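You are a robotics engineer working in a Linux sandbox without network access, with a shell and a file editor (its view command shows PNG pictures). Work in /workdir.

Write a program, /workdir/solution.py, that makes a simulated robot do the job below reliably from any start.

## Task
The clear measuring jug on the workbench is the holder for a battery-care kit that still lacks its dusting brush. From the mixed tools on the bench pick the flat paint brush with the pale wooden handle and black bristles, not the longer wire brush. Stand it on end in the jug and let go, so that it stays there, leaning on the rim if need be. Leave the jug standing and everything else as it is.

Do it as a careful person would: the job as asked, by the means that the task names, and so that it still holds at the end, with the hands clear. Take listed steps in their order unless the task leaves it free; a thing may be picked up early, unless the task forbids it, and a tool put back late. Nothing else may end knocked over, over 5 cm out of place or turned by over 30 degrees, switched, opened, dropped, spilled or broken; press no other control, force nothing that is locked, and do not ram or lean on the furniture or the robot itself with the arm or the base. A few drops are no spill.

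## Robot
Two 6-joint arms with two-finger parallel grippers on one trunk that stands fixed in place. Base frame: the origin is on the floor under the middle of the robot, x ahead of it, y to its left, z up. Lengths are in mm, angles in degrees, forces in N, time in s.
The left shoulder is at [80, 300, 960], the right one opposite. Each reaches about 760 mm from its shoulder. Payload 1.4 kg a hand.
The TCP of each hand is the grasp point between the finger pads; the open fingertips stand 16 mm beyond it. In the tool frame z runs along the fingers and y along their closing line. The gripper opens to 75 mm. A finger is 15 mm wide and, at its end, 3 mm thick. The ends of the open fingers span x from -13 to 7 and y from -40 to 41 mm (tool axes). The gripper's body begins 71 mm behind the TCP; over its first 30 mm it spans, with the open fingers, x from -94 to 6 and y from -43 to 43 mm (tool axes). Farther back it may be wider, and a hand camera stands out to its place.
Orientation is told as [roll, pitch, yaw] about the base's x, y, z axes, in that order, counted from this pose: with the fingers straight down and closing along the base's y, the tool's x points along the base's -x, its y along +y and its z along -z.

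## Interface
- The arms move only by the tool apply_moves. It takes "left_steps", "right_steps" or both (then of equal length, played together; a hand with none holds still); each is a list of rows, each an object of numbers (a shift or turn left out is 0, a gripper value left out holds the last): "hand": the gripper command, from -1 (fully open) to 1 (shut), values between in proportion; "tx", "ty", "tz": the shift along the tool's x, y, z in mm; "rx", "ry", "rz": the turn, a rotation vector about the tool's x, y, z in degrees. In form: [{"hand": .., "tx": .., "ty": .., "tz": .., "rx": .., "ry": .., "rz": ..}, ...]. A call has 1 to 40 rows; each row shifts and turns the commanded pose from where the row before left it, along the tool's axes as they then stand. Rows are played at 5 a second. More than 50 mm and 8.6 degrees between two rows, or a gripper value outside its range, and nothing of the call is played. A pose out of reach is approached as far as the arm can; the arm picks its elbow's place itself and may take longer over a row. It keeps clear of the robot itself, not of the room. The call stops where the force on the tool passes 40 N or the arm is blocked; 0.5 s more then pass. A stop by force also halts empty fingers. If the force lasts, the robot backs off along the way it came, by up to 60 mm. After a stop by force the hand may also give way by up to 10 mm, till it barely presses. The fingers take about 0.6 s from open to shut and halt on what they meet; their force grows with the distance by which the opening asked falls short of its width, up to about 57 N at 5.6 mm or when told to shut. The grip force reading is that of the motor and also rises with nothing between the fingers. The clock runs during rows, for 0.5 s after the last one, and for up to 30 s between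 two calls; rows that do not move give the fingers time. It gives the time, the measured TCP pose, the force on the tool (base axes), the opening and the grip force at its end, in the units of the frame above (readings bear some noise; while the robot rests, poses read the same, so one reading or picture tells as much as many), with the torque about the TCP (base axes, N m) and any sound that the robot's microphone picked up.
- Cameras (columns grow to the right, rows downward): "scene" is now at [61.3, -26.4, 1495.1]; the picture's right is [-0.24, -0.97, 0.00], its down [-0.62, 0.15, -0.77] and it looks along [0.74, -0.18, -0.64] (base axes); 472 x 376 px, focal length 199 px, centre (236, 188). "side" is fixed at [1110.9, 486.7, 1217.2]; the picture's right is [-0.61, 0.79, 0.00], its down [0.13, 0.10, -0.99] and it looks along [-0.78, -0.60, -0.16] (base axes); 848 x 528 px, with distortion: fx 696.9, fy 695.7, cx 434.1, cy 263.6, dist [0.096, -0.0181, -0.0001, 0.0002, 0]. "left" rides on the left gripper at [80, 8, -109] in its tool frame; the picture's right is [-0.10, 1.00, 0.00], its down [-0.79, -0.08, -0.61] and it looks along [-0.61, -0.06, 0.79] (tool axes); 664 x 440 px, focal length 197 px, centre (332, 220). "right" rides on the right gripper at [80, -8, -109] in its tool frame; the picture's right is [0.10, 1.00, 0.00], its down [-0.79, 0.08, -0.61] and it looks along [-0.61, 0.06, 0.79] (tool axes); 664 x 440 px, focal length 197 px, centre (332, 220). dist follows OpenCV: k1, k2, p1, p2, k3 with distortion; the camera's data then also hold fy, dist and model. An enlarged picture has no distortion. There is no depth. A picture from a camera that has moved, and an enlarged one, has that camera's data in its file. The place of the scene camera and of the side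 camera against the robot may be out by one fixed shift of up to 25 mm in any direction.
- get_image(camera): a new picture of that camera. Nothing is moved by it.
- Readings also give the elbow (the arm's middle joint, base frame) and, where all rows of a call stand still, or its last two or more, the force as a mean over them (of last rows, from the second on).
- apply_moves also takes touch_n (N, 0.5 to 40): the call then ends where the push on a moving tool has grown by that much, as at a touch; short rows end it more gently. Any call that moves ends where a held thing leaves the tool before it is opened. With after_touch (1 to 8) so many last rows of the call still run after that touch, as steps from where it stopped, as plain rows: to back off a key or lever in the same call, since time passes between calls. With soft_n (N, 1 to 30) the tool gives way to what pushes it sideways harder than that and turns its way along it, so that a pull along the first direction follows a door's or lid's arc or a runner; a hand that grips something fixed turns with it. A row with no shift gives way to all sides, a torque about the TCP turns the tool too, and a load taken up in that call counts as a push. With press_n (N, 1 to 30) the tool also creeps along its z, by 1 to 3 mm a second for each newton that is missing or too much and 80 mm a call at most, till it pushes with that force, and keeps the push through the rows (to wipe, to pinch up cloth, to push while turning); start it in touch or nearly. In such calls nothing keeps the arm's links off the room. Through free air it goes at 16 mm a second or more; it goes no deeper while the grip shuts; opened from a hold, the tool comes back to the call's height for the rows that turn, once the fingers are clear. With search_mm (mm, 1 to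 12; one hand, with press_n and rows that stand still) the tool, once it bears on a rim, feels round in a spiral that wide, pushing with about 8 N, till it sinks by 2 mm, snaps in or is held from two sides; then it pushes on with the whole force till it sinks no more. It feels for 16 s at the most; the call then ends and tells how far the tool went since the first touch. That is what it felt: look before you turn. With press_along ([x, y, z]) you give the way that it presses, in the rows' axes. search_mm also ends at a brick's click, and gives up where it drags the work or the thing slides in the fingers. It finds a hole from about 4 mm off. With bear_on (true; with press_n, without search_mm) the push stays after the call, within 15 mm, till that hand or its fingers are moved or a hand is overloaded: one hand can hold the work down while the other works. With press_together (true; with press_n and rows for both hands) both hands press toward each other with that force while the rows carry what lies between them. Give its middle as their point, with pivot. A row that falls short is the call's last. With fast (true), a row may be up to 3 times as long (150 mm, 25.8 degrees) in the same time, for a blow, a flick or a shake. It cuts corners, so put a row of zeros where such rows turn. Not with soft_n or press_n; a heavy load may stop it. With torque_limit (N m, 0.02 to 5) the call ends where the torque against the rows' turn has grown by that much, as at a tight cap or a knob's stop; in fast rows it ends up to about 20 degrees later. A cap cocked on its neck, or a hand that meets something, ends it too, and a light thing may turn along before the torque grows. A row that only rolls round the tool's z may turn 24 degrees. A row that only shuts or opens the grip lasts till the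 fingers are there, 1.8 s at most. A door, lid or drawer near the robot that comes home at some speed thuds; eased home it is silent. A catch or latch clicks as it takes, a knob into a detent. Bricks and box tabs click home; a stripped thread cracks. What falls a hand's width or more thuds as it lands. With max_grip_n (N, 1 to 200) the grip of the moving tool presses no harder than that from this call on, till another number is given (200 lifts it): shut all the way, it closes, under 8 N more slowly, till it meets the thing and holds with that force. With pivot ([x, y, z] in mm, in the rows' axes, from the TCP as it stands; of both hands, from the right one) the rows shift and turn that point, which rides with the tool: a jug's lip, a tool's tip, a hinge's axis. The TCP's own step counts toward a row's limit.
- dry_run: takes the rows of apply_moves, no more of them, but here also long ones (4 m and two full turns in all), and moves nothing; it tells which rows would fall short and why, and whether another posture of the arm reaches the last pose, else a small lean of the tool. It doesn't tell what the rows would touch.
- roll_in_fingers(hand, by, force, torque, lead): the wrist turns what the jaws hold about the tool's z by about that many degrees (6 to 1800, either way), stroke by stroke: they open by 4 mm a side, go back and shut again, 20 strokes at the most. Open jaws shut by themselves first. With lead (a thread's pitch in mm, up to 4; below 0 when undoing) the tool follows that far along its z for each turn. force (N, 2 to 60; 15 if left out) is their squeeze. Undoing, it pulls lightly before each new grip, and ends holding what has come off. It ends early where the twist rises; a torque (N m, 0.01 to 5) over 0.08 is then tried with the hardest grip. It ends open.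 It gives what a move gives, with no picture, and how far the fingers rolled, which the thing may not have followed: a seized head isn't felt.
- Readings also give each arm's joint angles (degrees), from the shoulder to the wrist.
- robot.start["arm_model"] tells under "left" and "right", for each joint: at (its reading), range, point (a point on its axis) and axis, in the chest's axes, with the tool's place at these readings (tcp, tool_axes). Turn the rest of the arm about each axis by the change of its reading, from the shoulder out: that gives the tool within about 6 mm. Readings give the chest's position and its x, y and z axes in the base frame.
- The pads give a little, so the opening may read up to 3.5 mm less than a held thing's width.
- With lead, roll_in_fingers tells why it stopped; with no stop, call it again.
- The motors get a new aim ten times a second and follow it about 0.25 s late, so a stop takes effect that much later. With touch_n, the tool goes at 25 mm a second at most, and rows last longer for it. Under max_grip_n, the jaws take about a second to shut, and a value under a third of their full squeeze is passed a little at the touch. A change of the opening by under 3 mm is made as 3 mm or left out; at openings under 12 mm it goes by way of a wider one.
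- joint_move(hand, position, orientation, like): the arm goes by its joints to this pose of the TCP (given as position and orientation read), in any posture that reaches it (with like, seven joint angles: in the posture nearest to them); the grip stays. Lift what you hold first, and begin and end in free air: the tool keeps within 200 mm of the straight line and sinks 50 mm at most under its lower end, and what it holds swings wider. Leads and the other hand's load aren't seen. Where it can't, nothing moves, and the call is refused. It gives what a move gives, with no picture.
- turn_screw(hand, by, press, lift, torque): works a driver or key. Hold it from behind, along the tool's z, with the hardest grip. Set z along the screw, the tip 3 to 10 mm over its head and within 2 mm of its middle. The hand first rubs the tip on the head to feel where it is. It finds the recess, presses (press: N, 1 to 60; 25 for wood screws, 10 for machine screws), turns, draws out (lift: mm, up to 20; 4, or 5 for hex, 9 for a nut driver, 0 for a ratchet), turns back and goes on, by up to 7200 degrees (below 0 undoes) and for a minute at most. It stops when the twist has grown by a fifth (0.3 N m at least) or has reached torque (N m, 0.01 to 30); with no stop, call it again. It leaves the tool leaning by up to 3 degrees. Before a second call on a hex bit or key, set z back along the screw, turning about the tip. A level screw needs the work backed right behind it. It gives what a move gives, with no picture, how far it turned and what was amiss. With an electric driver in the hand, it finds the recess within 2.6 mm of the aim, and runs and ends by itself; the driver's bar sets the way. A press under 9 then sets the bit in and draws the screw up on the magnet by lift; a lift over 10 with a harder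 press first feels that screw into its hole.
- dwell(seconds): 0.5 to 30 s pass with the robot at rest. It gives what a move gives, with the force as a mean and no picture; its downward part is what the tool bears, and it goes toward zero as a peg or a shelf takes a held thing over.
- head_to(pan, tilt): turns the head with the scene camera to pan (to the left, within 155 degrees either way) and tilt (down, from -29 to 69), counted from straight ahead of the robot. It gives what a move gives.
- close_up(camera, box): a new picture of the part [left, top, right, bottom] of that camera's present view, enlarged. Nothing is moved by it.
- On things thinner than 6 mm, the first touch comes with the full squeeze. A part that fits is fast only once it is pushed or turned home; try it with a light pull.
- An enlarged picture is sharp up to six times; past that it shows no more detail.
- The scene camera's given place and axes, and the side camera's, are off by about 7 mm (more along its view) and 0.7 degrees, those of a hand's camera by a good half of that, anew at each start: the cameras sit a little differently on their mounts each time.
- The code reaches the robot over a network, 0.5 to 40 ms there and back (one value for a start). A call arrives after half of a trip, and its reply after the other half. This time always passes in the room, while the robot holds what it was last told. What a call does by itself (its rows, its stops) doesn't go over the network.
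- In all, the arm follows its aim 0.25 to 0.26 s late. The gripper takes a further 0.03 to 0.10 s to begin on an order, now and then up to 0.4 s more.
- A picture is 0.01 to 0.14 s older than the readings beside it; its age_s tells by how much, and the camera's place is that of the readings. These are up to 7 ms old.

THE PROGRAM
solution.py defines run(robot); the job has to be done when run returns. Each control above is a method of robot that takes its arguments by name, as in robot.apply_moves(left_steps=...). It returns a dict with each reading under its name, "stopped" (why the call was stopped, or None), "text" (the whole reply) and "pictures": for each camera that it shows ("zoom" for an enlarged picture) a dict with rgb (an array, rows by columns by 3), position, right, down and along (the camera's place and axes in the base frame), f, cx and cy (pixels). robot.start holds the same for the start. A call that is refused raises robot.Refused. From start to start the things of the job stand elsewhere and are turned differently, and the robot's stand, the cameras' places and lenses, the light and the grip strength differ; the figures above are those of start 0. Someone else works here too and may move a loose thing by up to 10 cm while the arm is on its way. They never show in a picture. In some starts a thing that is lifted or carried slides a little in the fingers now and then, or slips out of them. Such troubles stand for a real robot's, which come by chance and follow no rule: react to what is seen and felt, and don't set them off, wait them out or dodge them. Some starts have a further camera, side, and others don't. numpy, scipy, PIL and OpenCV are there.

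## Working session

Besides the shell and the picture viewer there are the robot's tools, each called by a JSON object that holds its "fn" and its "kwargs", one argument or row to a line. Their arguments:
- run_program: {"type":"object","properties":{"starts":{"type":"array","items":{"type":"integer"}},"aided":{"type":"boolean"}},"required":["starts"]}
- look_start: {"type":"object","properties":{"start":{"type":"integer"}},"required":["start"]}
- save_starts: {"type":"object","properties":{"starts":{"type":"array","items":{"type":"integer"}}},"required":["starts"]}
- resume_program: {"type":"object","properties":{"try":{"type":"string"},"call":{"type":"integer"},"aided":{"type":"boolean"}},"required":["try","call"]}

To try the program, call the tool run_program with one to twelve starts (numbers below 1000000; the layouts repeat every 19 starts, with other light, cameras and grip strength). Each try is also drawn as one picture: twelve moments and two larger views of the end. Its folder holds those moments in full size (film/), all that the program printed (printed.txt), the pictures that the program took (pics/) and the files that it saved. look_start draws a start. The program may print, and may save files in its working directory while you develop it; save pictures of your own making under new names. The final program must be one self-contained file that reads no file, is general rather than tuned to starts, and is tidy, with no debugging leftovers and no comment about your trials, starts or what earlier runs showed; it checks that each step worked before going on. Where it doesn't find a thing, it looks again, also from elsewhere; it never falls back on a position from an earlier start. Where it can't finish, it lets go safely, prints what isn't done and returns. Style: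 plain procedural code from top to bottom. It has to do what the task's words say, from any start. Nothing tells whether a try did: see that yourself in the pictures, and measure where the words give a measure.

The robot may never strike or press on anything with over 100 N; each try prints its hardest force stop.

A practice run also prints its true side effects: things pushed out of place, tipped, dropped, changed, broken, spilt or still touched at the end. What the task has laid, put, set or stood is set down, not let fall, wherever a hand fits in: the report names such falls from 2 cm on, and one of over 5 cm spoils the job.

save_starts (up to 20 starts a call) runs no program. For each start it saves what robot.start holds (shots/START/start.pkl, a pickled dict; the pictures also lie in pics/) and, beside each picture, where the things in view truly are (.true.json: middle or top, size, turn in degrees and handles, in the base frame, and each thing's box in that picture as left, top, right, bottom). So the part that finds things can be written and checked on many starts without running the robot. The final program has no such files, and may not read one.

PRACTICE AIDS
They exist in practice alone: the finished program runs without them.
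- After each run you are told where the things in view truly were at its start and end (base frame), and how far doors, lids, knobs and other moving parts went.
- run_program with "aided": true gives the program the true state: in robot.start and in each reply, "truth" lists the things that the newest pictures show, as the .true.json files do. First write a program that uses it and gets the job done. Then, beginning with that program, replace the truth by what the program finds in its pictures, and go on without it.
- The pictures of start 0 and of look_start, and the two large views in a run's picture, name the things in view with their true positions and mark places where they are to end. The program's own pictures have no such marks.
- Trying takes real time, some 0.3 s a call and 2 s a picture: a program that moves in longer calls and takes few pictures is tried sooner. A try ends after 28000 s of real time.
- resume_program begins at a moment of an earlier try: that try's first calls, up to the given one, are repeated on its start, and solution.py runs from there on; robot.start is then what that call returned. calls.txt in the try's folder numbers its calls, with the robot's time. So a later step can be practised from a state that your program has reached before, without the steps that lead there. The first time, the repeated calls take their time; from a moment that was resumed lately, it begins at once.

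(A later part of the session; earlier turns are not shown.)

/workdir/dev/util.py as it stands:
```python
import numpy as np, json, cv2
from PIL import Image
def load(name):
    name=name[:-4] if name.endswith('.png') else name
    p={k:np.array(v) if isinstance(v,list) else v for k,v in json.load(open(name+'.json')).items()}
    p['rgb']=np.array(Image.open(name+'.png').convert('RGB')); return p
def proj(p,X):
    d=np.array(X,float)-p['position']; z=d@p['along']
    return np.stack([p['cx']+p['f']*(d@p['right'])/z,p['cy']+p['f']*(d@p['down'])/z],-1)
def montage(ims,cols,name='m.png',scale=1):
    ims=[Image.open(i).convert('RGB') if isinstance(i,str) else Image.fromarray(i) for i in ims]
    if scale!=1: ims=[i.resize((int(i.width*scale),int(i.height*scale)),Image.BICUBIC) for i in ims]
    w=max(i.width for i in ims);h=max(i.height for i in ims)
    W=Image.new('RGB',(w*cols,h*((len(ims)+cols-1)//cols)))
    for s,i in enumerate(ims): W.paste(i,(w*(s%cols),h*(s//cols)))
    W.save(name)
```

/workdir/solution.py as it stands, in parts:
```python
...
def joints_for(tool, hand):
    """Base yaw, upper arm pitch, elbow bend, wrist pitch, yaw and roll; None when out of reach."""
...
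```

{"fn": "run_program", "kwargs": {
  "starts": [1,5,13],
  "aided": true
}}

```text
start 1: the program ran to its end; ended at 144 s after 116 calls; force stops 0; side effects: none; picture: runs/009_start1/film.png
truly, at the start (base frame, mm): paint brush middle [571.0, -119.0, 828.0], turned -8.0 degrees; measuring jug middle [580.0, 85.0, 892.0], turned -90.0 degrees; cross screwdriver middle [470.0, 170.0, 835.0], turned -90.0 degrees; insulating tape middle [610.0, 250.0, 829.0], turned -90.0 degrees; insulating tape middle [580.0, 100.0, 833.0], turned -90.0 degrees; wing nut of the left red link clamp middle [698.0, 270.0, 827.0], turned to 0.0 degrees (shut 0.0, open 180.0); right bench drawer middle [641.0, -387.0, 701.0], slid to 0.0 (shut 0.0, open 360.0); right red link clamp middle [715.0, -261.0, 827.0], turned 90.0 degrees; left red link clamp middle [715.0, 241.0, 827.0], turned -90.0 degrees; middle bench drawer middle [641.0, 180.0, 701.0], slid to 0.0 (shut 0.0, open 360.0); wing nut of the black inverter clamp middle [723.0, -349.0, 827.0], turned to 0.0 degrees (shut 0.0, open 180.0); black inverter clamp middle [740.0, -379.0, 827.0], turned -90.0 degrees; wing nut of the left black link clamp middle [768.0, 270.0, 827.0], turned to 0.0 degrees (shut 0.0, open 180.0); multimeter dial middle [785.0, 365.0, 861.0], turned to 0.0 degrees (shut -50.0, open 50.0); right black link clamp middle [785.0, -261.0, 827.0], turned 90.0 degrees; left black link clamp middle [785.0, 241.0, 827.0], turned -90.0 degrees
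truly, at the end (base frame, mm): paint brush middle [587.0, 80.0, 920.0], turned 110.0 degrees; measuring jug middle [580.0, 86.0, 892.0], turned -90.0 degrees; cross screwdriver middle [470.0, 170.0, 835.0], turned -90.0 degrees; insulating tape middle [610.0, 250.0, 829.0], turned -90.0 degrees; insulating tape middle [582.0, 89.0, 833.0], turned -90.0 degrees; wing nut of the left red link clamp middle [698.0, 270.0, 827.0], turned to 0.0 degrees (shut 0.0, open 180.0); left red link clamp middle [715.0, 241.0, 827.0], turned -90.0 degrees; wing nut of the left black link clamp middle [768.0, 270.0, 827.0], turned to 0.0 degrees (shut 0.0, open 180.0); left black link clamp middle [785.0, 241.0, 827.0], turned -90.0 degrees; multimeter dial middle [785.0, 365.0, 861.0], turned to 0.0 degrees (shut -50.0, open 50.0)
truly, parts that move: wing nut of the left red link clamp turns from 0 (shut) to 180 (open) degrees: 0 at the start, 0 to 0 on the way, 0 at the end; right bench drawer slides from 0 (shut) to 360 (open) mm: 0 at the start, 0 to 0 on the way, 0 at the end; middle bench drawer slides from 0 (shut) to 360 (open) mm: 0 at the start, 0 to 0 on the way, 0 at the end; wing nut of the black inverter clamp turns from 0 (shut) to 180 (open) degrees: 0 at the start, 0 to 0 on the way, 0 at the end; wing nut of the left black link clamp turns from 0 (shut) to 180 (open) degrees: 0 at the start, 0 to 0 on the way, 0 at the end; multimeter dial turns from -50 (shut) to 50 (open) degrees: 0 at the start, 0 to 0 on the way, 0 at the end; wing nut of the right red link clamp turns from 0 (shut) to 180 (open) degrees: -0 at the start, -0 to -0 on the way, -0 at the end; wing nut of the right black link clamp turns from 0 (shut) to 180 (open) degrees: -0 at the start, -0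 to -0 on the way, -0 at the end
touch True [-0.  -0.   5.8] [-4.3, -0.9, 4.1]
set True [ 1.2  0.3 -0.1]
touch True [ 0.6  0.2 -0.8] [-0.2, -1.4, 6.0]
in foot [-20.8  -0.2 133.6] lean 15 [-4.5, 1.8, -0.2] [([580.0, 85.0, 892.0], -90.0, 0), ([580.0, 100.0, 833.0], -90.0, 0)]
touch True
down foot [19.1 19.9 95.8] lean 15 [-1.0, 0.8, 0.5] [([580.0, 85.0, 892.0], -90.0, 0), ([580.0, 100.0, 833.0], -90.0, 0)]
half foot [10.4 37.1 10.3] lean 32 [0.6, -1.9, -0.6] [([580.0, 86.0, 892.0], -90.0, 0), ([581.0, 94.0, 834.0], -91.0, 0)]
end foot [10.8 33.6  5.6] lean 31 [1.0, -1.7, 0.3] [([580.0, 86.0, 892.0], -90.0, 0), ([582.0, 89.0, 833.0], -90.0, 0)]

start 5: the program ran to its end; ended at 132 s after 113 calls; force stops 0; side effects: measuring jug was pushed out of place; picture: runs/009_start5/film.png
truly, at the start (base frame, mm): paint brush middle [639.0, -196.0, 828.0], turned -130.0 degrees; measuring jug middle [630.0, 85.0, 892.0], turned -90.0 degrees; cross screwdriver middle [520.0, 170.0, 835.0], turned -90.0 degrees; insulating tape middle [660.0, 250.0, 829.0], turned -90.0 degrees; insulating tape middle [630.0, 100.0, 833.0], turned -90.0 degrees; right bench drawer middle [691.0, -387.0, 701.0], slid to 0.0 (shut 0.0, open 360.0); wing nut of the left red link clamp middle [748.0, 270.0, 827.0], turned to 0.0 degrees (shut 0.0, open 180.0); middle bench drawer middle [691.0, 180.0, 701.0], slid to 0.0 (shut 0.0, open 360.0); right red link clamp middle [765.0, -261.0, 827.0], turned 90.0 degrees; left red link clamp middle [765.0, 241.0, 827.0], turned -90.0 degrees; wing nut of the black inverter clamp middle [773.0, -349.0, 827.0], turned to 0.0 degrees (shut 0.0, open 180.0); wing nut of the right red link clamp middle [782.0, -291.0, 828.0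], turned to -0.0 degrees (shut 0.0, open 180.0); black inverter clamp middle [790.0, -379.0, 827.0], turned -90.0 degrees; wing nut of the left black link clamp middle [818.0, 270.0, 827.0], turned to 0.0 degrees (shut 0.0, open 180.0); right black link clamp middle [835.0, -261.0, 827.0], turned 90.0 degrees; multimeter dial middle [835.0, 365.0, 861.0], turned to 0.0 degrees (shut -50.0, open 50.0)
truly, at the end (base frame, mm): paint brush middle [582.0, 56.0, 920.0], turned 33.0 degrees; measuring jug middle [608.0, 57.0, 892.0], turned -51.0 degrees; insulating tape middle [583.0, 70.0, 833.0], turned -50.0 degrees; cross screwdriver middle [520.0, 170.0, 835.0], turned -90.0 degrees; red link cable middle [773.0, -10.0, 826.0]; insulating tape middle [660.0, 250.0, 829.0], turned -90.0 degrees; black link cable middle [843.0, -10.0, 826.0]; left red link clamp middle [765.0, 241.0, 827.0], turned -90.0 degrees; wing nut of the left red link clamp middle [748.0, 270.0, 827.0], turned to 0.0 degrees (shut 0.0, open 180.0); left black link clamp middle [835.0, 241.0, 827.0], turned -90.0 degrees; wing nut of the left black link clamp middle [818.0, 270.0, 827.0], turned to 0.0 degrees (shut 0.0, open 180.0); middle bench drawer middle [691.0, 180.0, 701.0], slid to 0.0 (shut 0.0, open 360.0); right red link clamp middle [765.0, -261.0, 827.0], turned 90.0 degrees; red meter lead middle [952.0, 127.0, 823.0]; wing nut of the right red link clamp middle [782.0, -291.0, 828.0], turned to -0.0 degrees (shut 0.0, open 180.0); right black link clamp middle [835.0, -261.0, 827.0], turned 90.0 degrees
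truly, parts that move: right bench drawer slides from 0 (shut) to 360 (open) mm: 0 at the start, 0 to 0 on the way, 0 at the end; wing nut of the left red link clamp turns from 0 (shut) to 180 (open) degrees: 0 at the start, 0 to 0 on the way, 0 at the end; middle bench drawer slides from 0 (shut) to 360 (open) mm: 0 at the start, 0 to 0 on the way, 0 at the end; wing nut of the black inverter clamp turns from 0 (shut) to 180 (open) degrees: 0 at the start, 0 to 0 on the way, 0 at the end; wing nut of the right red link clamp turns from 0 (shut) to 180 (open) degrees: -0 at the start, -0 to -0 on the way, -0 at the end; wing nut of the left black link clamp turns from 0 (shut) to 180 (open) degrees: 0 at the start, 0 to 0 on the way, 0 at the end; multimeter dial turns from -50 (shut) to 50 (open) degrees: 0 at the start, 0 to 0 on the way, 0 at the end; wing nut of the right black link clamp turns from 0 (shut) to 180 (open) degrees: -0 at the start, -0 to -0 on the way, -0 at the end
touch True [-0.2  0.6  2.4] [-3.6, -0.9, 3.9]
set True [2.6 1.2 4.3]
touch True [ 0.6 -0.1  2.9] [-4.0, -1.4, 3.5]
in foot [-13.4   5.8  83.9] lean 17 [-3.4, -4.6, -0.3] [([630.0, 85.0, 892.0], -91.0, 0), ([630.0, 99.0, 833.0], -91.0, 0)]
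touch False
down foot [-17.3 -34.4  16.7] lean 19 [0.5, 1.8, 1.9] [([608.0, 57.0, 893.0], -52.0, 1), ([599.0, 68.0, 834.0], -52.0, 1)]
half foot [-18.5 -35.2  10.1] lean 29 [-0.1, 0.1, 0.8] [([608.0, 56.0, 892.0], -52.0, 0), ([595.0, 69.0, 833.0], -52.0, 0)]
end foot [ -7.7 -10.8   5.9] lean 31 [5.6, -1.7, -1.4] [([608.0, 57.0, 892.0], -51.0, 0), ([583.0, 70.0, 833.0], -50.0, 0)]

start 13: the program ran to its end; ended at 143 s after 124 calls; force stops 0; side effects: none; picture: runs/009_start13/film.png
truly, at the start (base frame, mm): paint brush middle [572.0, -137.0, 828.0], turned -82.0 degrees; measuring jug middle [580.0, 85.0, 892.0], turned -90.0 degrees; cross screwdriver middle [470.0, 170.0, 835.0], turned -90.0 degrees; insulating tape middle [610.0, 250.0, 829.0], turned -90.0 degrees; insulating tape middle [580.0, 100.0, 833.0], turned -90.0 degrees; wing nut of the left red link clamp middle [698.0, 270.0, 827.0], turned to 0.0 degrees (shut 0.0, open 180.0); right bench drawer middle [641.0, -387.0, 701.0], slid to 0.0 (shut 0.0, open 360.0); right red link clamp middle [715.0, -261.0, 827.0], turned 90.0 degrees; left red link clamp middle [715.0, 241.0, 827.0], turned -90.0 degrees; middle bench drawer middle [641.0, 180.0, 701.0], slid to 0.0 (shut 0.0, open 360.0); wing nut of the black inverter clamp middle [723.0, -349.0, 827.0], turned to 0.0 degrees (shut 0.0, open 180.0); wing nut of the right red link clamp middle [732.0, -291.0, 828.0], turned to -0.0 degrees (shut 0.0, open 180.0); black inverter clamp middle [740.0, -379.0, 827.0], turned -90.0 degrees; right black link clamp middle [785.0, -261.0, 827.0], turned 90.0 degrees; multimeter dial middle [785.0, 365.0, 861.0], turned to 0.0 degrees (shut -50.0, open 50.0); left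 black link clamp middle [785.0, 241.0, 827.0], turned -90.0 degrees
truly, at the end (base frame, mm): paint brush middle [552.0, 95.0, 942.0], turned -12.0 degrees; measuring jug middle [589.0, 86.0, 892.0], turned -91.0 degrees; cross screwdriver middle [470.0, 170.0, 835.0], turned -90.0 degrees; insulating tape middle [590.0, 101.0, 833.0], turned -91.0 degrees; insulating tape middle [610.0, 250.0, 829.0], turned -90.0 degrees; left red link clamp middle [715.0, 241.0, 827.0], turned -90.0 degrees; left black link clamp middle [785.0, 241.0, 827.0], turned -90.0 degrees; red link cable middle [723.0, -10.0, 826.0]; multimeter dial middle [785.0, 365.0, 861.0], turned to 0.0 degrees (shut -50.0, open 50.0); black link cable middle [793.0, -10.0, 826.0]; multimeter middle [816.0, 365.0, 837.0], turned -90.0 degrees; red meter lead middle [902.0, 127.0, 823.0]; middle bench drawer middle [641.0, 180.0, 701.0], slid to 0.0 (shut 0.0, open 360.0)
truly, parts that move: wing nut of the left red link clamp turns from 0 (shut) to 180 (open) degrees: 0 at the start, 0 to 0 on the way, 0 at the end; right bench drawer slides from 0 (shut) to 360 (open) mm: 0 at the start, 0 to 0 on the way, 0 at the end; middle bench drawer slides from 0 (shut) to 360 (open) mm: 0 at the start, 0 to 0 on the way, 0 at the end; wing nut of the black inverter clamp turns from 0 (shut) to 180 (open) degrees: 0 at the start, 0 to 0 on the way, 0 at the end; wing nut of the right red link clamp turns from 0 (shut) to 180 (open) degrees: -0 at the start, -0 to -0 on the way, -0 at the end; multimeter dial turns from -50 (shut) to 50 (open) degrees: 0 at the start, 0 to 0 on the way, 0 at the end; wing nut of the right black link clamp turns from 0 (shut) to 180 (open) degrees: -0 at the start, -0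 to -0 on the way, -0 at the end; wing nut of the left black link clamp turns from 0 (shut) to 180 (open) degrees: 0 at the start, 0 to 0 on the way, 0 at the end
touch True [1.6 0.4 5.9] [7.5, 0.9, 6.6]
set True [-0.1  0.1 -0.2]
touch True [ 0.9 -0.9  1.9] [3.1, 1.8, 4.1]
in foot [ -5.1 -17.2 135.4] lean 12 [-2.2, -7.7, -0.9] [([580.0, 85.0, 892.0], -90.0, 0), ([580.0, 100.0, 833.0], -90.0, 0)]
touch True
down foot [ 36.2 -24.2  97.6] lean 12 [-8.5, -11.3, 3.3] [([587.0, 86.0, 892.0], -90.0, 0), ([587.0, 101.0, 833.0], -90.0, 0)]
half foot [ -4.1 -24.6  23.7] lean 15 [0.6, 4.6, 0.3] [([588.0, 86.0, 892.0], -90.0, 0), ([588.0, 101.0, 833.0], -90.0, 0)]
end foot [  7.2 -27.2  24.9] lean 28 [-5.0, -2.1, 0.7] [([589.0, 86.0, 892.0], -91.0, 0), ([590.0, 101.0, 833.0], -91.0, 0)]
```

```bash
cd /workdir; cat > dev/t4.py <<'E'
import sys,pickle; sys.path.insert(0,'.')
from solution import *
for s in (1,5,13):
    L=pickle.load(open(f'runs/009_start{s}/log.pkl','rb'))
    for e in L:
        if e['tag'] in('liftH','upright','above','edge','in','down') and e['brush'] is not None and (e['cam']=='scene' or e['tag']!='above'):
            h=np.linalg.inv(e['tool'])@e['brush']; q=joints_for(e['tool'],'right')
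            print(s,e['tag'],'foot',h[:3,3],'x',h[:3,0]*57,'y',h[:3,1]*57,'q',q,e['opening'])
E
python3 dev/t4.py; python3 - <<'E'
import sys,pickle; sys.path.insert(0,'dev')
from util import *
ims=[]
for s in (1,5,13):
    L=pickle.load(open(f'runs/009_start{s}/log.pkl','rb'))
    ims+=[e['pic']['rgb'] for e in L if e['cam']=='scene' and e['tag'] in('above','in','down')]
montage(ims,4,scale=.8)
E
```

```text
1 liftH foot [165.7   7.4  66.8] x [-53.7  -1.4 -19.1] y [-0.9 57.  -1.5] q [-19.   49.4  67.   79.6  19.3  72.2] 30.0
1 upright foot [180.3   7.4   5.9] x [-57.   -2.1  -0.9] y [  1.1 -44.6  35.5] q [ 21.7  99.2 138.  -41.5  15.7   1.6] 30.0
1 above foot [181.8   6.7   5.2] x [-57.   -2.2  -0.6] y [-2.2 49.6 28. ] q [37.  70.4 61.5 14.3  0.7  0.3] 30.0
1 edge foot [181.8   6.7   5.2] x [-57.   -2.2  -0.6] y [-2.2 49.6 28. ] q [37.  70.4 61.5 14.3  0.7  0.3] 30.0
1 above foot [181.4  13.4   5.3] x [-56.9  -2.6  -1.2] y [  2.9 -50.4 -26.5] q [ 27.2  65.2  78.  -29.   39.2   0.7] 30.0
1 in foot [185.2  15.2  -3.7] x [-56.9  -2.6   1.1] y [ -0.2 -17.6 -54.2] q [ 21.2  20.1   9.7 -52.2  84.6  45.6] 30.0
1 down foot [183.2  12.9  -4.1] x [-57.   -2.4   0.3] y [  0.5 -18.2 -54. ] q None 30.0
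5 liftH foot [164.5  -5.5  69.5] x [-53.7   2.  -19.1] y [ 1.6 57.   1.6] q [ 23.3  25.5  22.6 101.3 -17.8 -67. ] 30.1
5 upright foot [166.9   4.    4.3] x [-57.    0.5  -1.4] y [ -0.6 -56.6   6.5] q [ 22.8  81.9 136.4 -56.9  12.7   1.6] 30.1
5 above foot [170.    7.    2.8] x [-57.    0.4  -1.1] y [ 0.3 57.   2.3] q [35.  63.8 63.4  4.7  0.4  0.4] 30.1
5 edge foot [170.    7.    2.8] x [-57.    0.4  -1.1] y [ 0.3 57.   2.3] q [35.  63.8 63.4  4.7  0.4  0.4] 30.1
5 above foot [165.4  10.    3.9] x [-57.    0.3  -1.2] y [ -0.2 -56.9  -2.4] q [ 33.5  57.7  79.2 -35.8   3.9   0.7] 30.1
5 in foot [171.8   0.4  -7.3] x [-57.   -1.8   0.1] y [  1.  -26.3  50.6] q [ 49.   34.2  45.  -33.  -69.1  -7.2] 30.1
5 down foot [170.5   5.4  -7.7] x [-56.9  -2.6  -0.3] y [  0.9 -26.6  50.4] q [ 44.6  33.5  59.7 -45.1 -64.7  -3.1] 30.1
13 liftH foot [166.3  10.1  68.5] x [-53.8  -3.8 -18.5] y [-3.2 56.9 -2.4] q [ 26.4  41.5  52.5  87.4 -18.3 -61.5] 30.0
13 upright foot [187.4  -3.3 -39.8] x [-54.5  -1.1  16.8] y [ 1.9 56.1  9.7] q [ 23.  100.  139.1 -42.4  11.9   1.7] 29.5
13 above foot [187.   -7.1 -38.8] x [-54.5  -0.5  16.6] y [ 0.2 57.   2.3] q [37.4 71.2 63.1 12.9 -2.1  0.6] 29.5
13 edge foot [187.   -7.1 -38.8] x [-54.5  -0.5  16.6] y [ 0.2 57.   2.3] q [37.4 71.2 63.1 12.9 -2.1  0.6] 29.5
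13 above foot [193.3  -8.1 -44.7] x [-54.5  -0.5  16.6] y [ -0.3 -56.9  -2.7] q [ 37.6  64.4  94.5 -61.9   2.1   0.1] 29.3
13 in foot [187.7  -3.2 -33.8] x [-55.    3.4  14.6] y [  7.2 -42.6  37.2] q [ 53.3  31.8  43.8 -73.5 -63.8 -45.7] 29.3
13 down foot [185.9  -5.  -37.2] x [-55.    3.5  14.5] y [  8.4 -38.7  41. ] q [ 51.1  13.9  16.7 -61.1 -63.5 -41.4] 29.3
```

View /workdir/m.png

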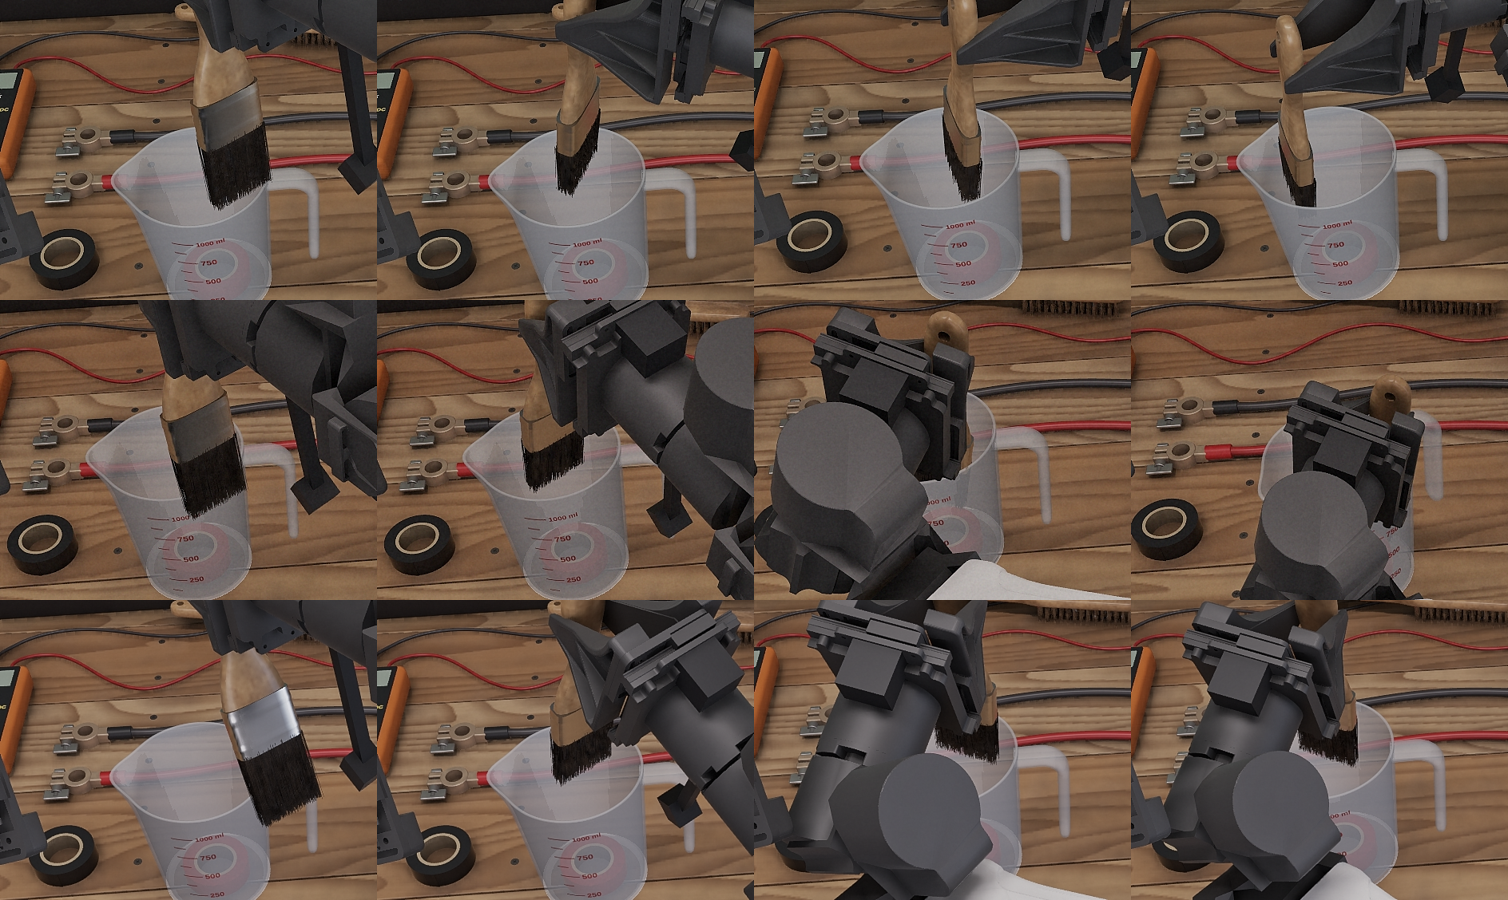

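```bash
cd /workdir; ls; ls dev runs; cat dev/p1_geometry.py dev/p2_motion.py
```

```text
dev
m.png
pics
runs
shots
solution.py
start0
summ.py
dev:
base.py
exp1.py
exp2.py
exp3.py
exp4.py
kin.py
mt.py
p1_geometry.py
p2_motion.py
t1.py
t2.py
t3.py
t4.py
util.py

runs:
002_start0
003_start0
004_start0
005_start0
006_start0
007_start0
008_start0
009_start1
009_start13
009_start5
"""Stand the paint brush, bristles down, in the measuring jug.

The right hand does the work; the left hand only lends its camera for a second view of the jug.
Poses are 4x4 matrices in the base frame, lengths are in mm and angles in degrees.
Brush frame: origin at the middle of the bristle tips (the foot), x toward the handle, z through the flat side.
Jug frame: origin under the middle of its floor, z up, x toward its handle.
"""
import itertools

import cv2
import numpy as np
from scipy.spatial.transform import Rotation

X, Y, Z = np.eye(3)
FINGERS_DOWN = np.diag([-1.0, 1.0, -1.0])
SHOULDERS = {"left": np.array([60.0, 300.0, 960.0]), "right": np.array([60.0, -300.0, 960.0])}
UPPER_ARM, FOREARM, WRIST_LINK = 264.0, 252.2, 73.6
WRIST_TO_TCP = np.array([42.3, 0.0, 167.1])
FINGERTIPS = np.array([(0, y, 16) for y in (-41, 41)])
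HAND_BODY = np.array([(x, y, z) for x, z in ((7, -71), (-45, -71), (-94, -71), (-43, -170)) for y in (-65, 0, 65)]
                     + [(x, y, z) for x, z in ((100, -109), (85, -88)) for y in (-28, 12)])

BENCH = 820.0
BRUSH_LENGTH, BRISTLE_END, FERRULE_END = 220.0, 58.0, 95.0
BRUSH_STATIONS = [0, 58, 95, 105, 116, 130, 140, 160, 183, 198, 210, 217]
BRUSH_HALF_WIDTH = [25.5, 24.5, 24, 21.5, 16.5, 11.5, 10.5, 12.2, 15.2, 15, 12, 7]
BRUSH_HALF_DEPTH = [6, 8, 8.5, 7, 7, 6.5, 6.5, 6.5, 6.5, 6.5, 6, 4]
BRUSH_LYING = BENCH + 8.5
FERRULE_GRIP, HANDLE_GRIP = 78.0, 176.0
JUG_HEIGHT, JUG_BASE_RADIUS, JUG_RIM_RADIUS = 145.0, 49.0, 59.5
TAPE_TOP = 23.0

now = {}
aim = {}


# ---------------------------------------------------------------- geometry

def turn(axis, degrees):
    return Rotation.from_rotvec(np.radians(degrees) * np.asarray(axis)).as_matrix()


def pose(axes, origin):
    matrix = np.eye(4)
    matrix[:3, :3], matrix[:3, 3] = axes, origin
    return matrix


def shifted(matrix, shift):
    return pose(matrix[:3, :3], matrix[:3, 3] + shift)


def placed(matrix, points):
    """Points given in the frame of one pose, or of each in a stack of poses, in the base frame."""
    return np.asarray(points) @ np.swapaxes(matrix[..., :3, :3], -1, -2) + matrix[..., None, :3, 3]


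def distance(first, second):
    return np.linalg.norm(first[:3, 3] - second[:3, 3])


def angle(first, second):
    return np.degrees(Rotation.from_matrix(first[:3, :3].T @ second[:3, :3]).magnitude())


def between(first, second, share):
    swivel = Rotation.from_matrix(first[:3, :3].T @ second[:3, :3]).as_rotvec()
    return pose(first[:3, :3] @ Rotation.from_rotvec(swivel * share).as_matrix(),
                first[:3, 3] + (second[:3, 3] - first[:3, 3]) * share)


def bearing(vector):
    return np.degrees(np.arctan2(vector[1], vector[0]))


def joints_for(tool, hand):
    """Base yaw, upper arm pitch, elbow bend, wrist pitch, yaw and roll; None when out of reach."""
    wrist = tool[:3, 3] - tool[:3, :3] @ WRIST_TO_TCP - SHOULDERS[hand]
    yaw = np.arctan2(wrist[1], wrist[0])
    x, _, z = tool[:3, :3].T @ turn(Z, np.degrees(yaw))
    slope = np.arctan2(z[2], z[0])
    out = np.hypot(wrist[0], wrist[1]) - 20 - WRIST_LINK * np.cos(slope)
    up = wrist[2] - WRIST_LINK * np.sin(slope)
    cosine = (out ** 2 + up ** 2 - UPPER_ARM ** 2 - FOREARM ** 2) / (2 * UPPER_ARM * FOREARM)
    if abs(cosine) >= 1:
        return None
    bend = np.arccos(cosine)
    pitch = np.arctan2(up, out) + np.arctan2(FOREARM * np.sin(bend), UPPER_ARM + FOREARM * cosine)
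    unrolled = np.array([np.sin(slope), 0, -np.cos(slope)])
    roll = np.arctan2(x @ np.cross(z, unrolled), x @ unrolled)
    return np.degrees([yaw, pitch, bend, pitch - bend - slope, np.arcsin(np.clip(z[1], -1, 1)), roll])


def tool_for(joints, hand):
    _, pitch, bend, wrist_pitch, wrist_yaw, roll = np.radians(joints)
    slopes = np.array([pitch, pitch - bend, pitch - bend - wrist_pitch])
    links = np.array([UPPER_ARM, FOREARM, WRIST_LINK])
    wrist = np.array([20 + links @ np.cos(slopes), 0, links @ np.sin(slopes)])
    z = np.array([np.cos(slopes[2]) * np.cos(wrist_yaw), np.sin(wrist_yaw), np.sin(slopes[2]) * np.cos(wrist_yaw)])
    unrolled = np.array([np.sin(slopes[2]), 0, -np.cos(slopes[2])])
    x = unrolled * np.cos(roll) + np.cross(z, unrolled) * np.sin(roll)
    axes, base = np.column_stack([x, np.cross(z, x), z]), turn(Z, joints[0])
    return pose(base @ axes, base @ (wrist + axes @ WRIST_TO_TCP) + SHOULDERS[hand])


def slack(tool, hand="right"):
    """How many degrees the tightest joint has to spare in this pose; below zero it can't be reached."""
    joints = joints_for(tool, hand)
    if joints is None:
        return -90.0
    return min(joints[2] - 12, joints[3] + 74, 102 - joints[3], 88 - abs(joints[4]), 118 - abs(joints[5]))


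def room(points, jug):
    """The least distance of the points from the jug with its spout and handle."""
    x, y, z = placed(np.linalg.inv(jug), points).T
    beside = np.minimum(np.hypot(x, y) - 70, np.hypot(x - 85, y) - 18)
    return np.maximum(beside, z - JUG_HEIGHT).min()


def hand_room(tool, jug):
    return room(placed(tool, np.vstack([FINGERTIPS, HAND_BODY])), jug)


def brush_points(brush, border=0.0):
    """A grid of points over the brush's outline, widened by a border."""
    along = np.linspace(-border, BRUSH_LENGTH + border, 16)
    half = np.interp(along, BRUSH_STATIONS, BRUSH_HALF_WIDTH) + border
    return placed(brush, [(x, share * y, 0) for x, y in zip(along, half) for share in (-1, -0.5, 0, 0.5, 1)])


# ---------------------------------------------------------------- moving

def tool_now(hand="right"):
    axes = Rotation.from_euler("xyz", now[hand + "_orientation"], degrees=True).as_matrix()
    return pose(axes @ FINGERS_DOWN, now[hand + "_position"])


def play(robot, path, hand="right"):
    """Lead the commanded pose through the poses of the path. False if the robot stopped on the way."""
    rows = []
    for before, after in zip([aim[hand]] + path, path):
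        step = np.linalg.inv(before) @ after
        numbers = [*step[:3, 3], *Rotation.from_matrix(step[:3, :3]).as_rotvec(degrees=True)]
        rows.append(dict(zip(("tx", "ty", "tz", "rx", "ry", "rz"), map(float, numbers))))
    for first in range(0, len(rows), 40):
        now.update(robot.apply_moves(**{hand + "_steps": rows[first:first + 40]}))
        if now["stopped"]:
            print("The move was stopped:", now["stopped"])
            aim[hand] = tool_now(hand)
            return False
    aim[hand] = path[-1]
    return True


def eased(pose_at, stride, start):
    """Poses along a curve from its share 0 to 1, starting and ending gently, at most a stride apart."""
    for count in itertools.count(1):
        path = [pose_at(share) for share in (1 - np.cos(np.linspace(0, np.pi, count + 1)[1:])) / 2]
        if all(distance(a, b) <= stride and angle(a, b) <= stride / 5 for a, b in zip([start] + path, path)):
            return path


def go_straight(robot, goal, hand="right", stride=25):
    start = aim[hand]
    return play(robot, eased(lambda share: between(start, goal, share), stride, start), hand)


def swing(robot, goal, hand="right", stride=35):
    """Go to the goal with all joints turning evenly, which keeps them within their ranges."""
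    first, last = joints_for(aim[hand], hand), joints_for(goal, hand)
    if first is None or last is None:
        return go_straight(robot, goal, hand, stride)
    return play(robot, eased(lambda share: tool_for(first + (last - first) * share, hand), stride, aim[hand]), hand)


def settle(robot, goal, tolerance=2.5):
    """Go to the goal, then take out what the soft joints leave undone."""
    if not go_straight(robot, goal, stride=18):
        return False
    for _ in range(4):
        miss = goal[:3, 3] - tool_now()[:3, 3]
        if np.linalg.norm(miss) < tolerance:
            break
        if np.linalg.norm(miss) > 30 or not go_straight(robot, shifted(aim["right"], 0.8 * miss)):
            return False
    return True


def lower(robot, goal):
    """Sink in short steps to the goal's height, steering toward it. True if the hand came to bear on something."""
    heights, pushes = [tool_now()[2, 3]], []
    while heights[-1] > goal[2, 3] + 1.5:
        step = np.clip(0.4 * (goal[:3, 3] - tool_now()[:3, 3]), -2, 2)
        step[2] = -4
        if not play(robot, [shifted(aim["right"], step)]):
            return True
        heights.append(tool_now()[2, 3])
        pushes.append(now["right_force"][2])
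        under_way = len(heights) > 3 and heights[0] - heights[-3] > 4
        stalled = len(heights) > 3 and heights[-3] - heights[-1] < 2.5
        if stalled and (under_way and pushes[-1] > np.median(pushes[:-2]) + 1.2 or len(heights) > 8 and heights[-6] - heights[-1] < 4):
            return True
    return False


def set_fingers(robot, opening):
    """Open the right hand to this width; 0 shuts it firmly. Returns the width reached."""
    now.update(robot.apply_moves(right_steps=[{"hand": 1 - opening / 37.5}]))
    return now["right_opening"]


def park(robot, hand):
    """Raise the hand and take it aside, out of the head camera's view of the bench."""
    side = np.sign(SHOULDERS[hand][1])
    raised = [shifted(aim[hand], Z * rise) for rise in (90, 60, 30) if aim[hand][2, 3] + rise < 1010]
    raised = [goal for goal in raised if slack(goal, hand) > 0]
    if raised:
        go_straight(robot, raised[0], hand)
    swing(robot, pose(turn(Z, 25 * side) @ turn(Y, -25) @ FINGERS_DOWN, [390, 455 * side, 1020]), hand)
```

```bash
cd /workdir; cat dev/exp4.py dev/util.py dev/mt.py
```

```text
import pickle
np.set_printoptions(precision=1,suppress=True,linewidth=200)
LOG=[]
def project(picture, points):
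    local = (points - picture['position']) @ np.array([picture['right'], picture['down'], picture['along']]).T
    return local[..., :2] / np.maximum(local[..., 2:], 1) * picture['f'] + [picture['cx'], picture['cy']]
def tr(r,n): return next((t for t in r['truth'] if t['name']==n),None)
def true_brush(r):
    b=tr(r,'paint brush')
    if b is None: return None
    c=np.array(b['centre']); x=np.array(b['handles'][0])-c; x/=np.linalg.norm(x)
    y=np.array([np.sin(np.radians(b['yaw'])),-np.cos(np.radians(b['yaw'])),0]); y-=x*(x@y); y/=np.linalg.norm(y)
    return pose(np.c_[x,y,np.cross(x,y)],c-110*x)
FULL={}
def shot(robot,cam,tag,centre=None,half=None,**extra):
    if centre is None:
        r=robot.get_image(camera=cam); p=r['pictures'][cam]; FULL[cam]=p
    else:
        p=FULL[cam]; u,v=project(p,np.array(centre,float)); H,W=p['rgb'].shape[:2]
        h=half*p['f']/((np.array(centre)-p['position'])@p['along']); hv=h*H/W
        u=np.clip(u,h,W-h);v=np.clip(v,hv,H-hv)
        r=robot.close_up(camera=cam,box=[int(u-h),int(v-hv),int(u+h),int(v+hv)]); p=r['pictures']['zoom']
    LOG.append(dict(tag=tag,cam=cam,pic=p,truth=r['truth'],brush=true_brush(r),tool=tool_now(),left=tool_now('left'),opening=now['right_opening'],**extra))
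    return r
def grip(s,facing,tilt,roll):
    R=turn(X,roll)@np.diag([-facing,facing,-1.0])@turn(Y,tilt)
    return pose(R,s*X-7*R[:,2])
def flat(B): return pose(turn(Z,bearing(B[:3,0])),[B[0,3],B[1,3],BRUSH_LYING])
def pick(robot,plan,tag):
    for k in range(4):
        park(robot,'right')
        B=flat(true_brush(shot(robot,'scene','wide',[570,-100,820],430)))
        shot(robot,'scene','brush',placed(B,[110*X])[0],150)
        g=plan(B); G=B@g
        h=max(h for h in (40,60,80,100) if h==40 or slack(shifted(G,h*Z))>5)
        swing(robot,shifted(G,h*Z)); shot(robot,'right','hover'+tag)
        settle(robot,shifted(G,30*Z)); r=shot(robot,'right','low'+tag)
        if distance(flat(true_brush(r)),B)<6:
            print('touch',lower(robot,shifted(G,-18*Z)),tool_now()[:3,3]-G[:3,3],now['right_force'])
            if set_fingers(robot,0)>10: break
            set_fingers(robot,75)
    held=np.linalg.inv(tool_now())@B
    shot(robot,'right','shut'+tag,held=held)
    go_straight(robot,shifted(tool_now(),45*Z),stride=12); shot(robot,'right','lift'+tag,held=held)
    return B,held
def standing(jug,lean,foot):
    az=bearing(jug-SHOULDERS['right'])
    return pose(turn(Z,az)@turn(Y,-90-lean),jug+turn(Z,az)@foot)
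def state(robot,jug,tag):
    r=shot(robot,'scene',tag,jug+130*Z,160); B=true_brush(r); az=bearing(jug-SHOULDERS['right'])
    print(tag,'foot',(B[:3,3]-jug)@turn(Z,az),'lean %.0f'%np.degrees(np.arccos(B[2,0])),now['right_force'],[(t['centre'],t['yaw'],t['tilt']) for t in r['truth'] if 'tape' in t['name'] and t['centre'][2]>830 or 'jug' in t['name']])
    return B
def work(robot):
    now.update(robot.start)
    for h in SHOULDERS: aim[h]=tool_now(h)
    jug=np.array(tr(robot.start,'measuring jug')['centre'])+[0,15,-72]
    park(robot,'left')
    now.update(robot.head_to(pan=-5,tilt=50)); shot(robot,'scene','full')
    B,held=pick(robot,lambda B:max((grip(78,f,a,b) for f in(1,-1) for a in range(-35,21,5) for b in(-10,-5,0,5,10)),key=lambda g:min(slack(B@g),slack(shifted(B@g,60*Z))+5,40)-abs(g[2,1])*100-abs(g[0,2])*10),'F')
    opts=[pose(turn(Z,y),[jug[0]-110,-270-110*np.sign(y),BRUSH_LYING])@np.linalg.inv(held) for y in (90,-90)]
    P=max(opts,key=slack)
    settle(robot,shifted(P,30*Z)); shot(robot,'right','overF',held=held); print('set',lower(robot,shifted(P,-20*Z)),tool_now()[:3,3]-P[:3,3])
    set_fingers(robot,75)
    B,held=pick(robot,lambda B:B is not None and grip(176,1,20,0),'H')
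    shot(robot,'scene','jug',jug+100*Z,160)
    swing(robot,pose(turn(Z,-30)@turn(Y,-60)@FINGERS_DOWN@turn(Z,60),jug+[-125,110,299]),'left')
    shot(robot,'left','leftfull'); shot(robot,'left','jug',jug+110*Z,230)
    go_straight(robot,shifted(aim['right'],40*Z))
    swing(robot,standing(jug,25,np.array([-170,-60,60]))@np.linalg.inv(held),stride=25); shot(robot,'right','upright',held=held)
    go_straight(robot,standing(jug,25,np.array([-170,-60,195]))@np.linalg.inv(held))
    for z in (195,165):
        goal=standing(jug,LEAN,np.array([U,0,z])); settle(robot,goal@np.linalg.inv(held))
        shot(robot,'right','above',held=held); shot(robot,'left','above',jug+150*Z,230,held=held); shot(robot,'scene','above',jug+150*Z,160,held=held)
        B=true_brush(shot(robot,'left','edge',placed(goal,[100*X])[0],150) if z==195 else {'truth':LOG[-1]['truth']})
        held=np.linalg.inv(tool_now())@B
    goal=standing(jug,LEAN,np.array([U,0,50])); settle(robot,goal@np.linalg.inv(held)); state(robot,jug,'in')
    goal=standing(jug,LEAN,np.array([U,0,23])); print('touch',lower(robot,goal@np.linalg.inv(held))); state(robot,jug,'down')
    set_fingers(robot,45); state(robot,jug,'half'); set_fingers(robot,75)
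    T=tool_now(); go_straight(robot,shifted(T,-T[:3,2]*90+[0,0,25]),stride=12)
    shot(robot,'right','after'); shot(robot,'left','after',jug+130*Z,230)
    park(robot,'right'); state(robot,jug,'end'); shot(robot,'left','end',jug+130*Z,230)
def run(robot):
    try: work(robot)
    finally: pickle.dump(LOG,open('log.pkl','wb'))
LEAN=16;U=-8
import numpy as np, json, cv2
from PIL import Image
def load(name):
    name=name[:-4] if name.endswith('.png') else name
    p={k:np.array(v) if isinstance(v,list) else v for k,v in json.load(open(name+'.json')).items()}
    p['rgb']=np.array(Image.open(name+'.png').convert('RGB')); return p
def proj(p,X):
    d=np.array(X,float)-p['position']; z=d@p['along']
    return np.stack([p['cx']+p['f']*(d@p['right'])/z,p['cy']+p['f']*(d@p['down'])/z],-1)
def montage(ims,cols,name='m.png',scale=1):
    ims=[Image.open(i).convert('RGB') if isinstance(i,str) else Image.fromarray(i) for i in ims]
    if scale!=1: ims=[i.resize((int(i.width*scale),int(i.height*scale)),Image.BICUBIC) for i in ims]
    w=max(i.width for i in ims);h=max(i.height for i in ims)
    W=Image.new('RGB',(w*cols,h*((len(ims)+cols-1)//cols)))
    for s,i in enumerate(ims): W.paste(i,(w*(s%cols),h*(s//cols)))
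    W.save(name)
import sys,glob; sys.path.insert(0,'dev')
from util import *
fs=[f for pat in sys.argv[3:] for f in sorted(glob.glob(pat)) if '/000_' not in f]
print([f.split('/')[-1] for f in fs]); montage(fs,int(sys.argv[1]),scale=float(sys.argv[2]))
```

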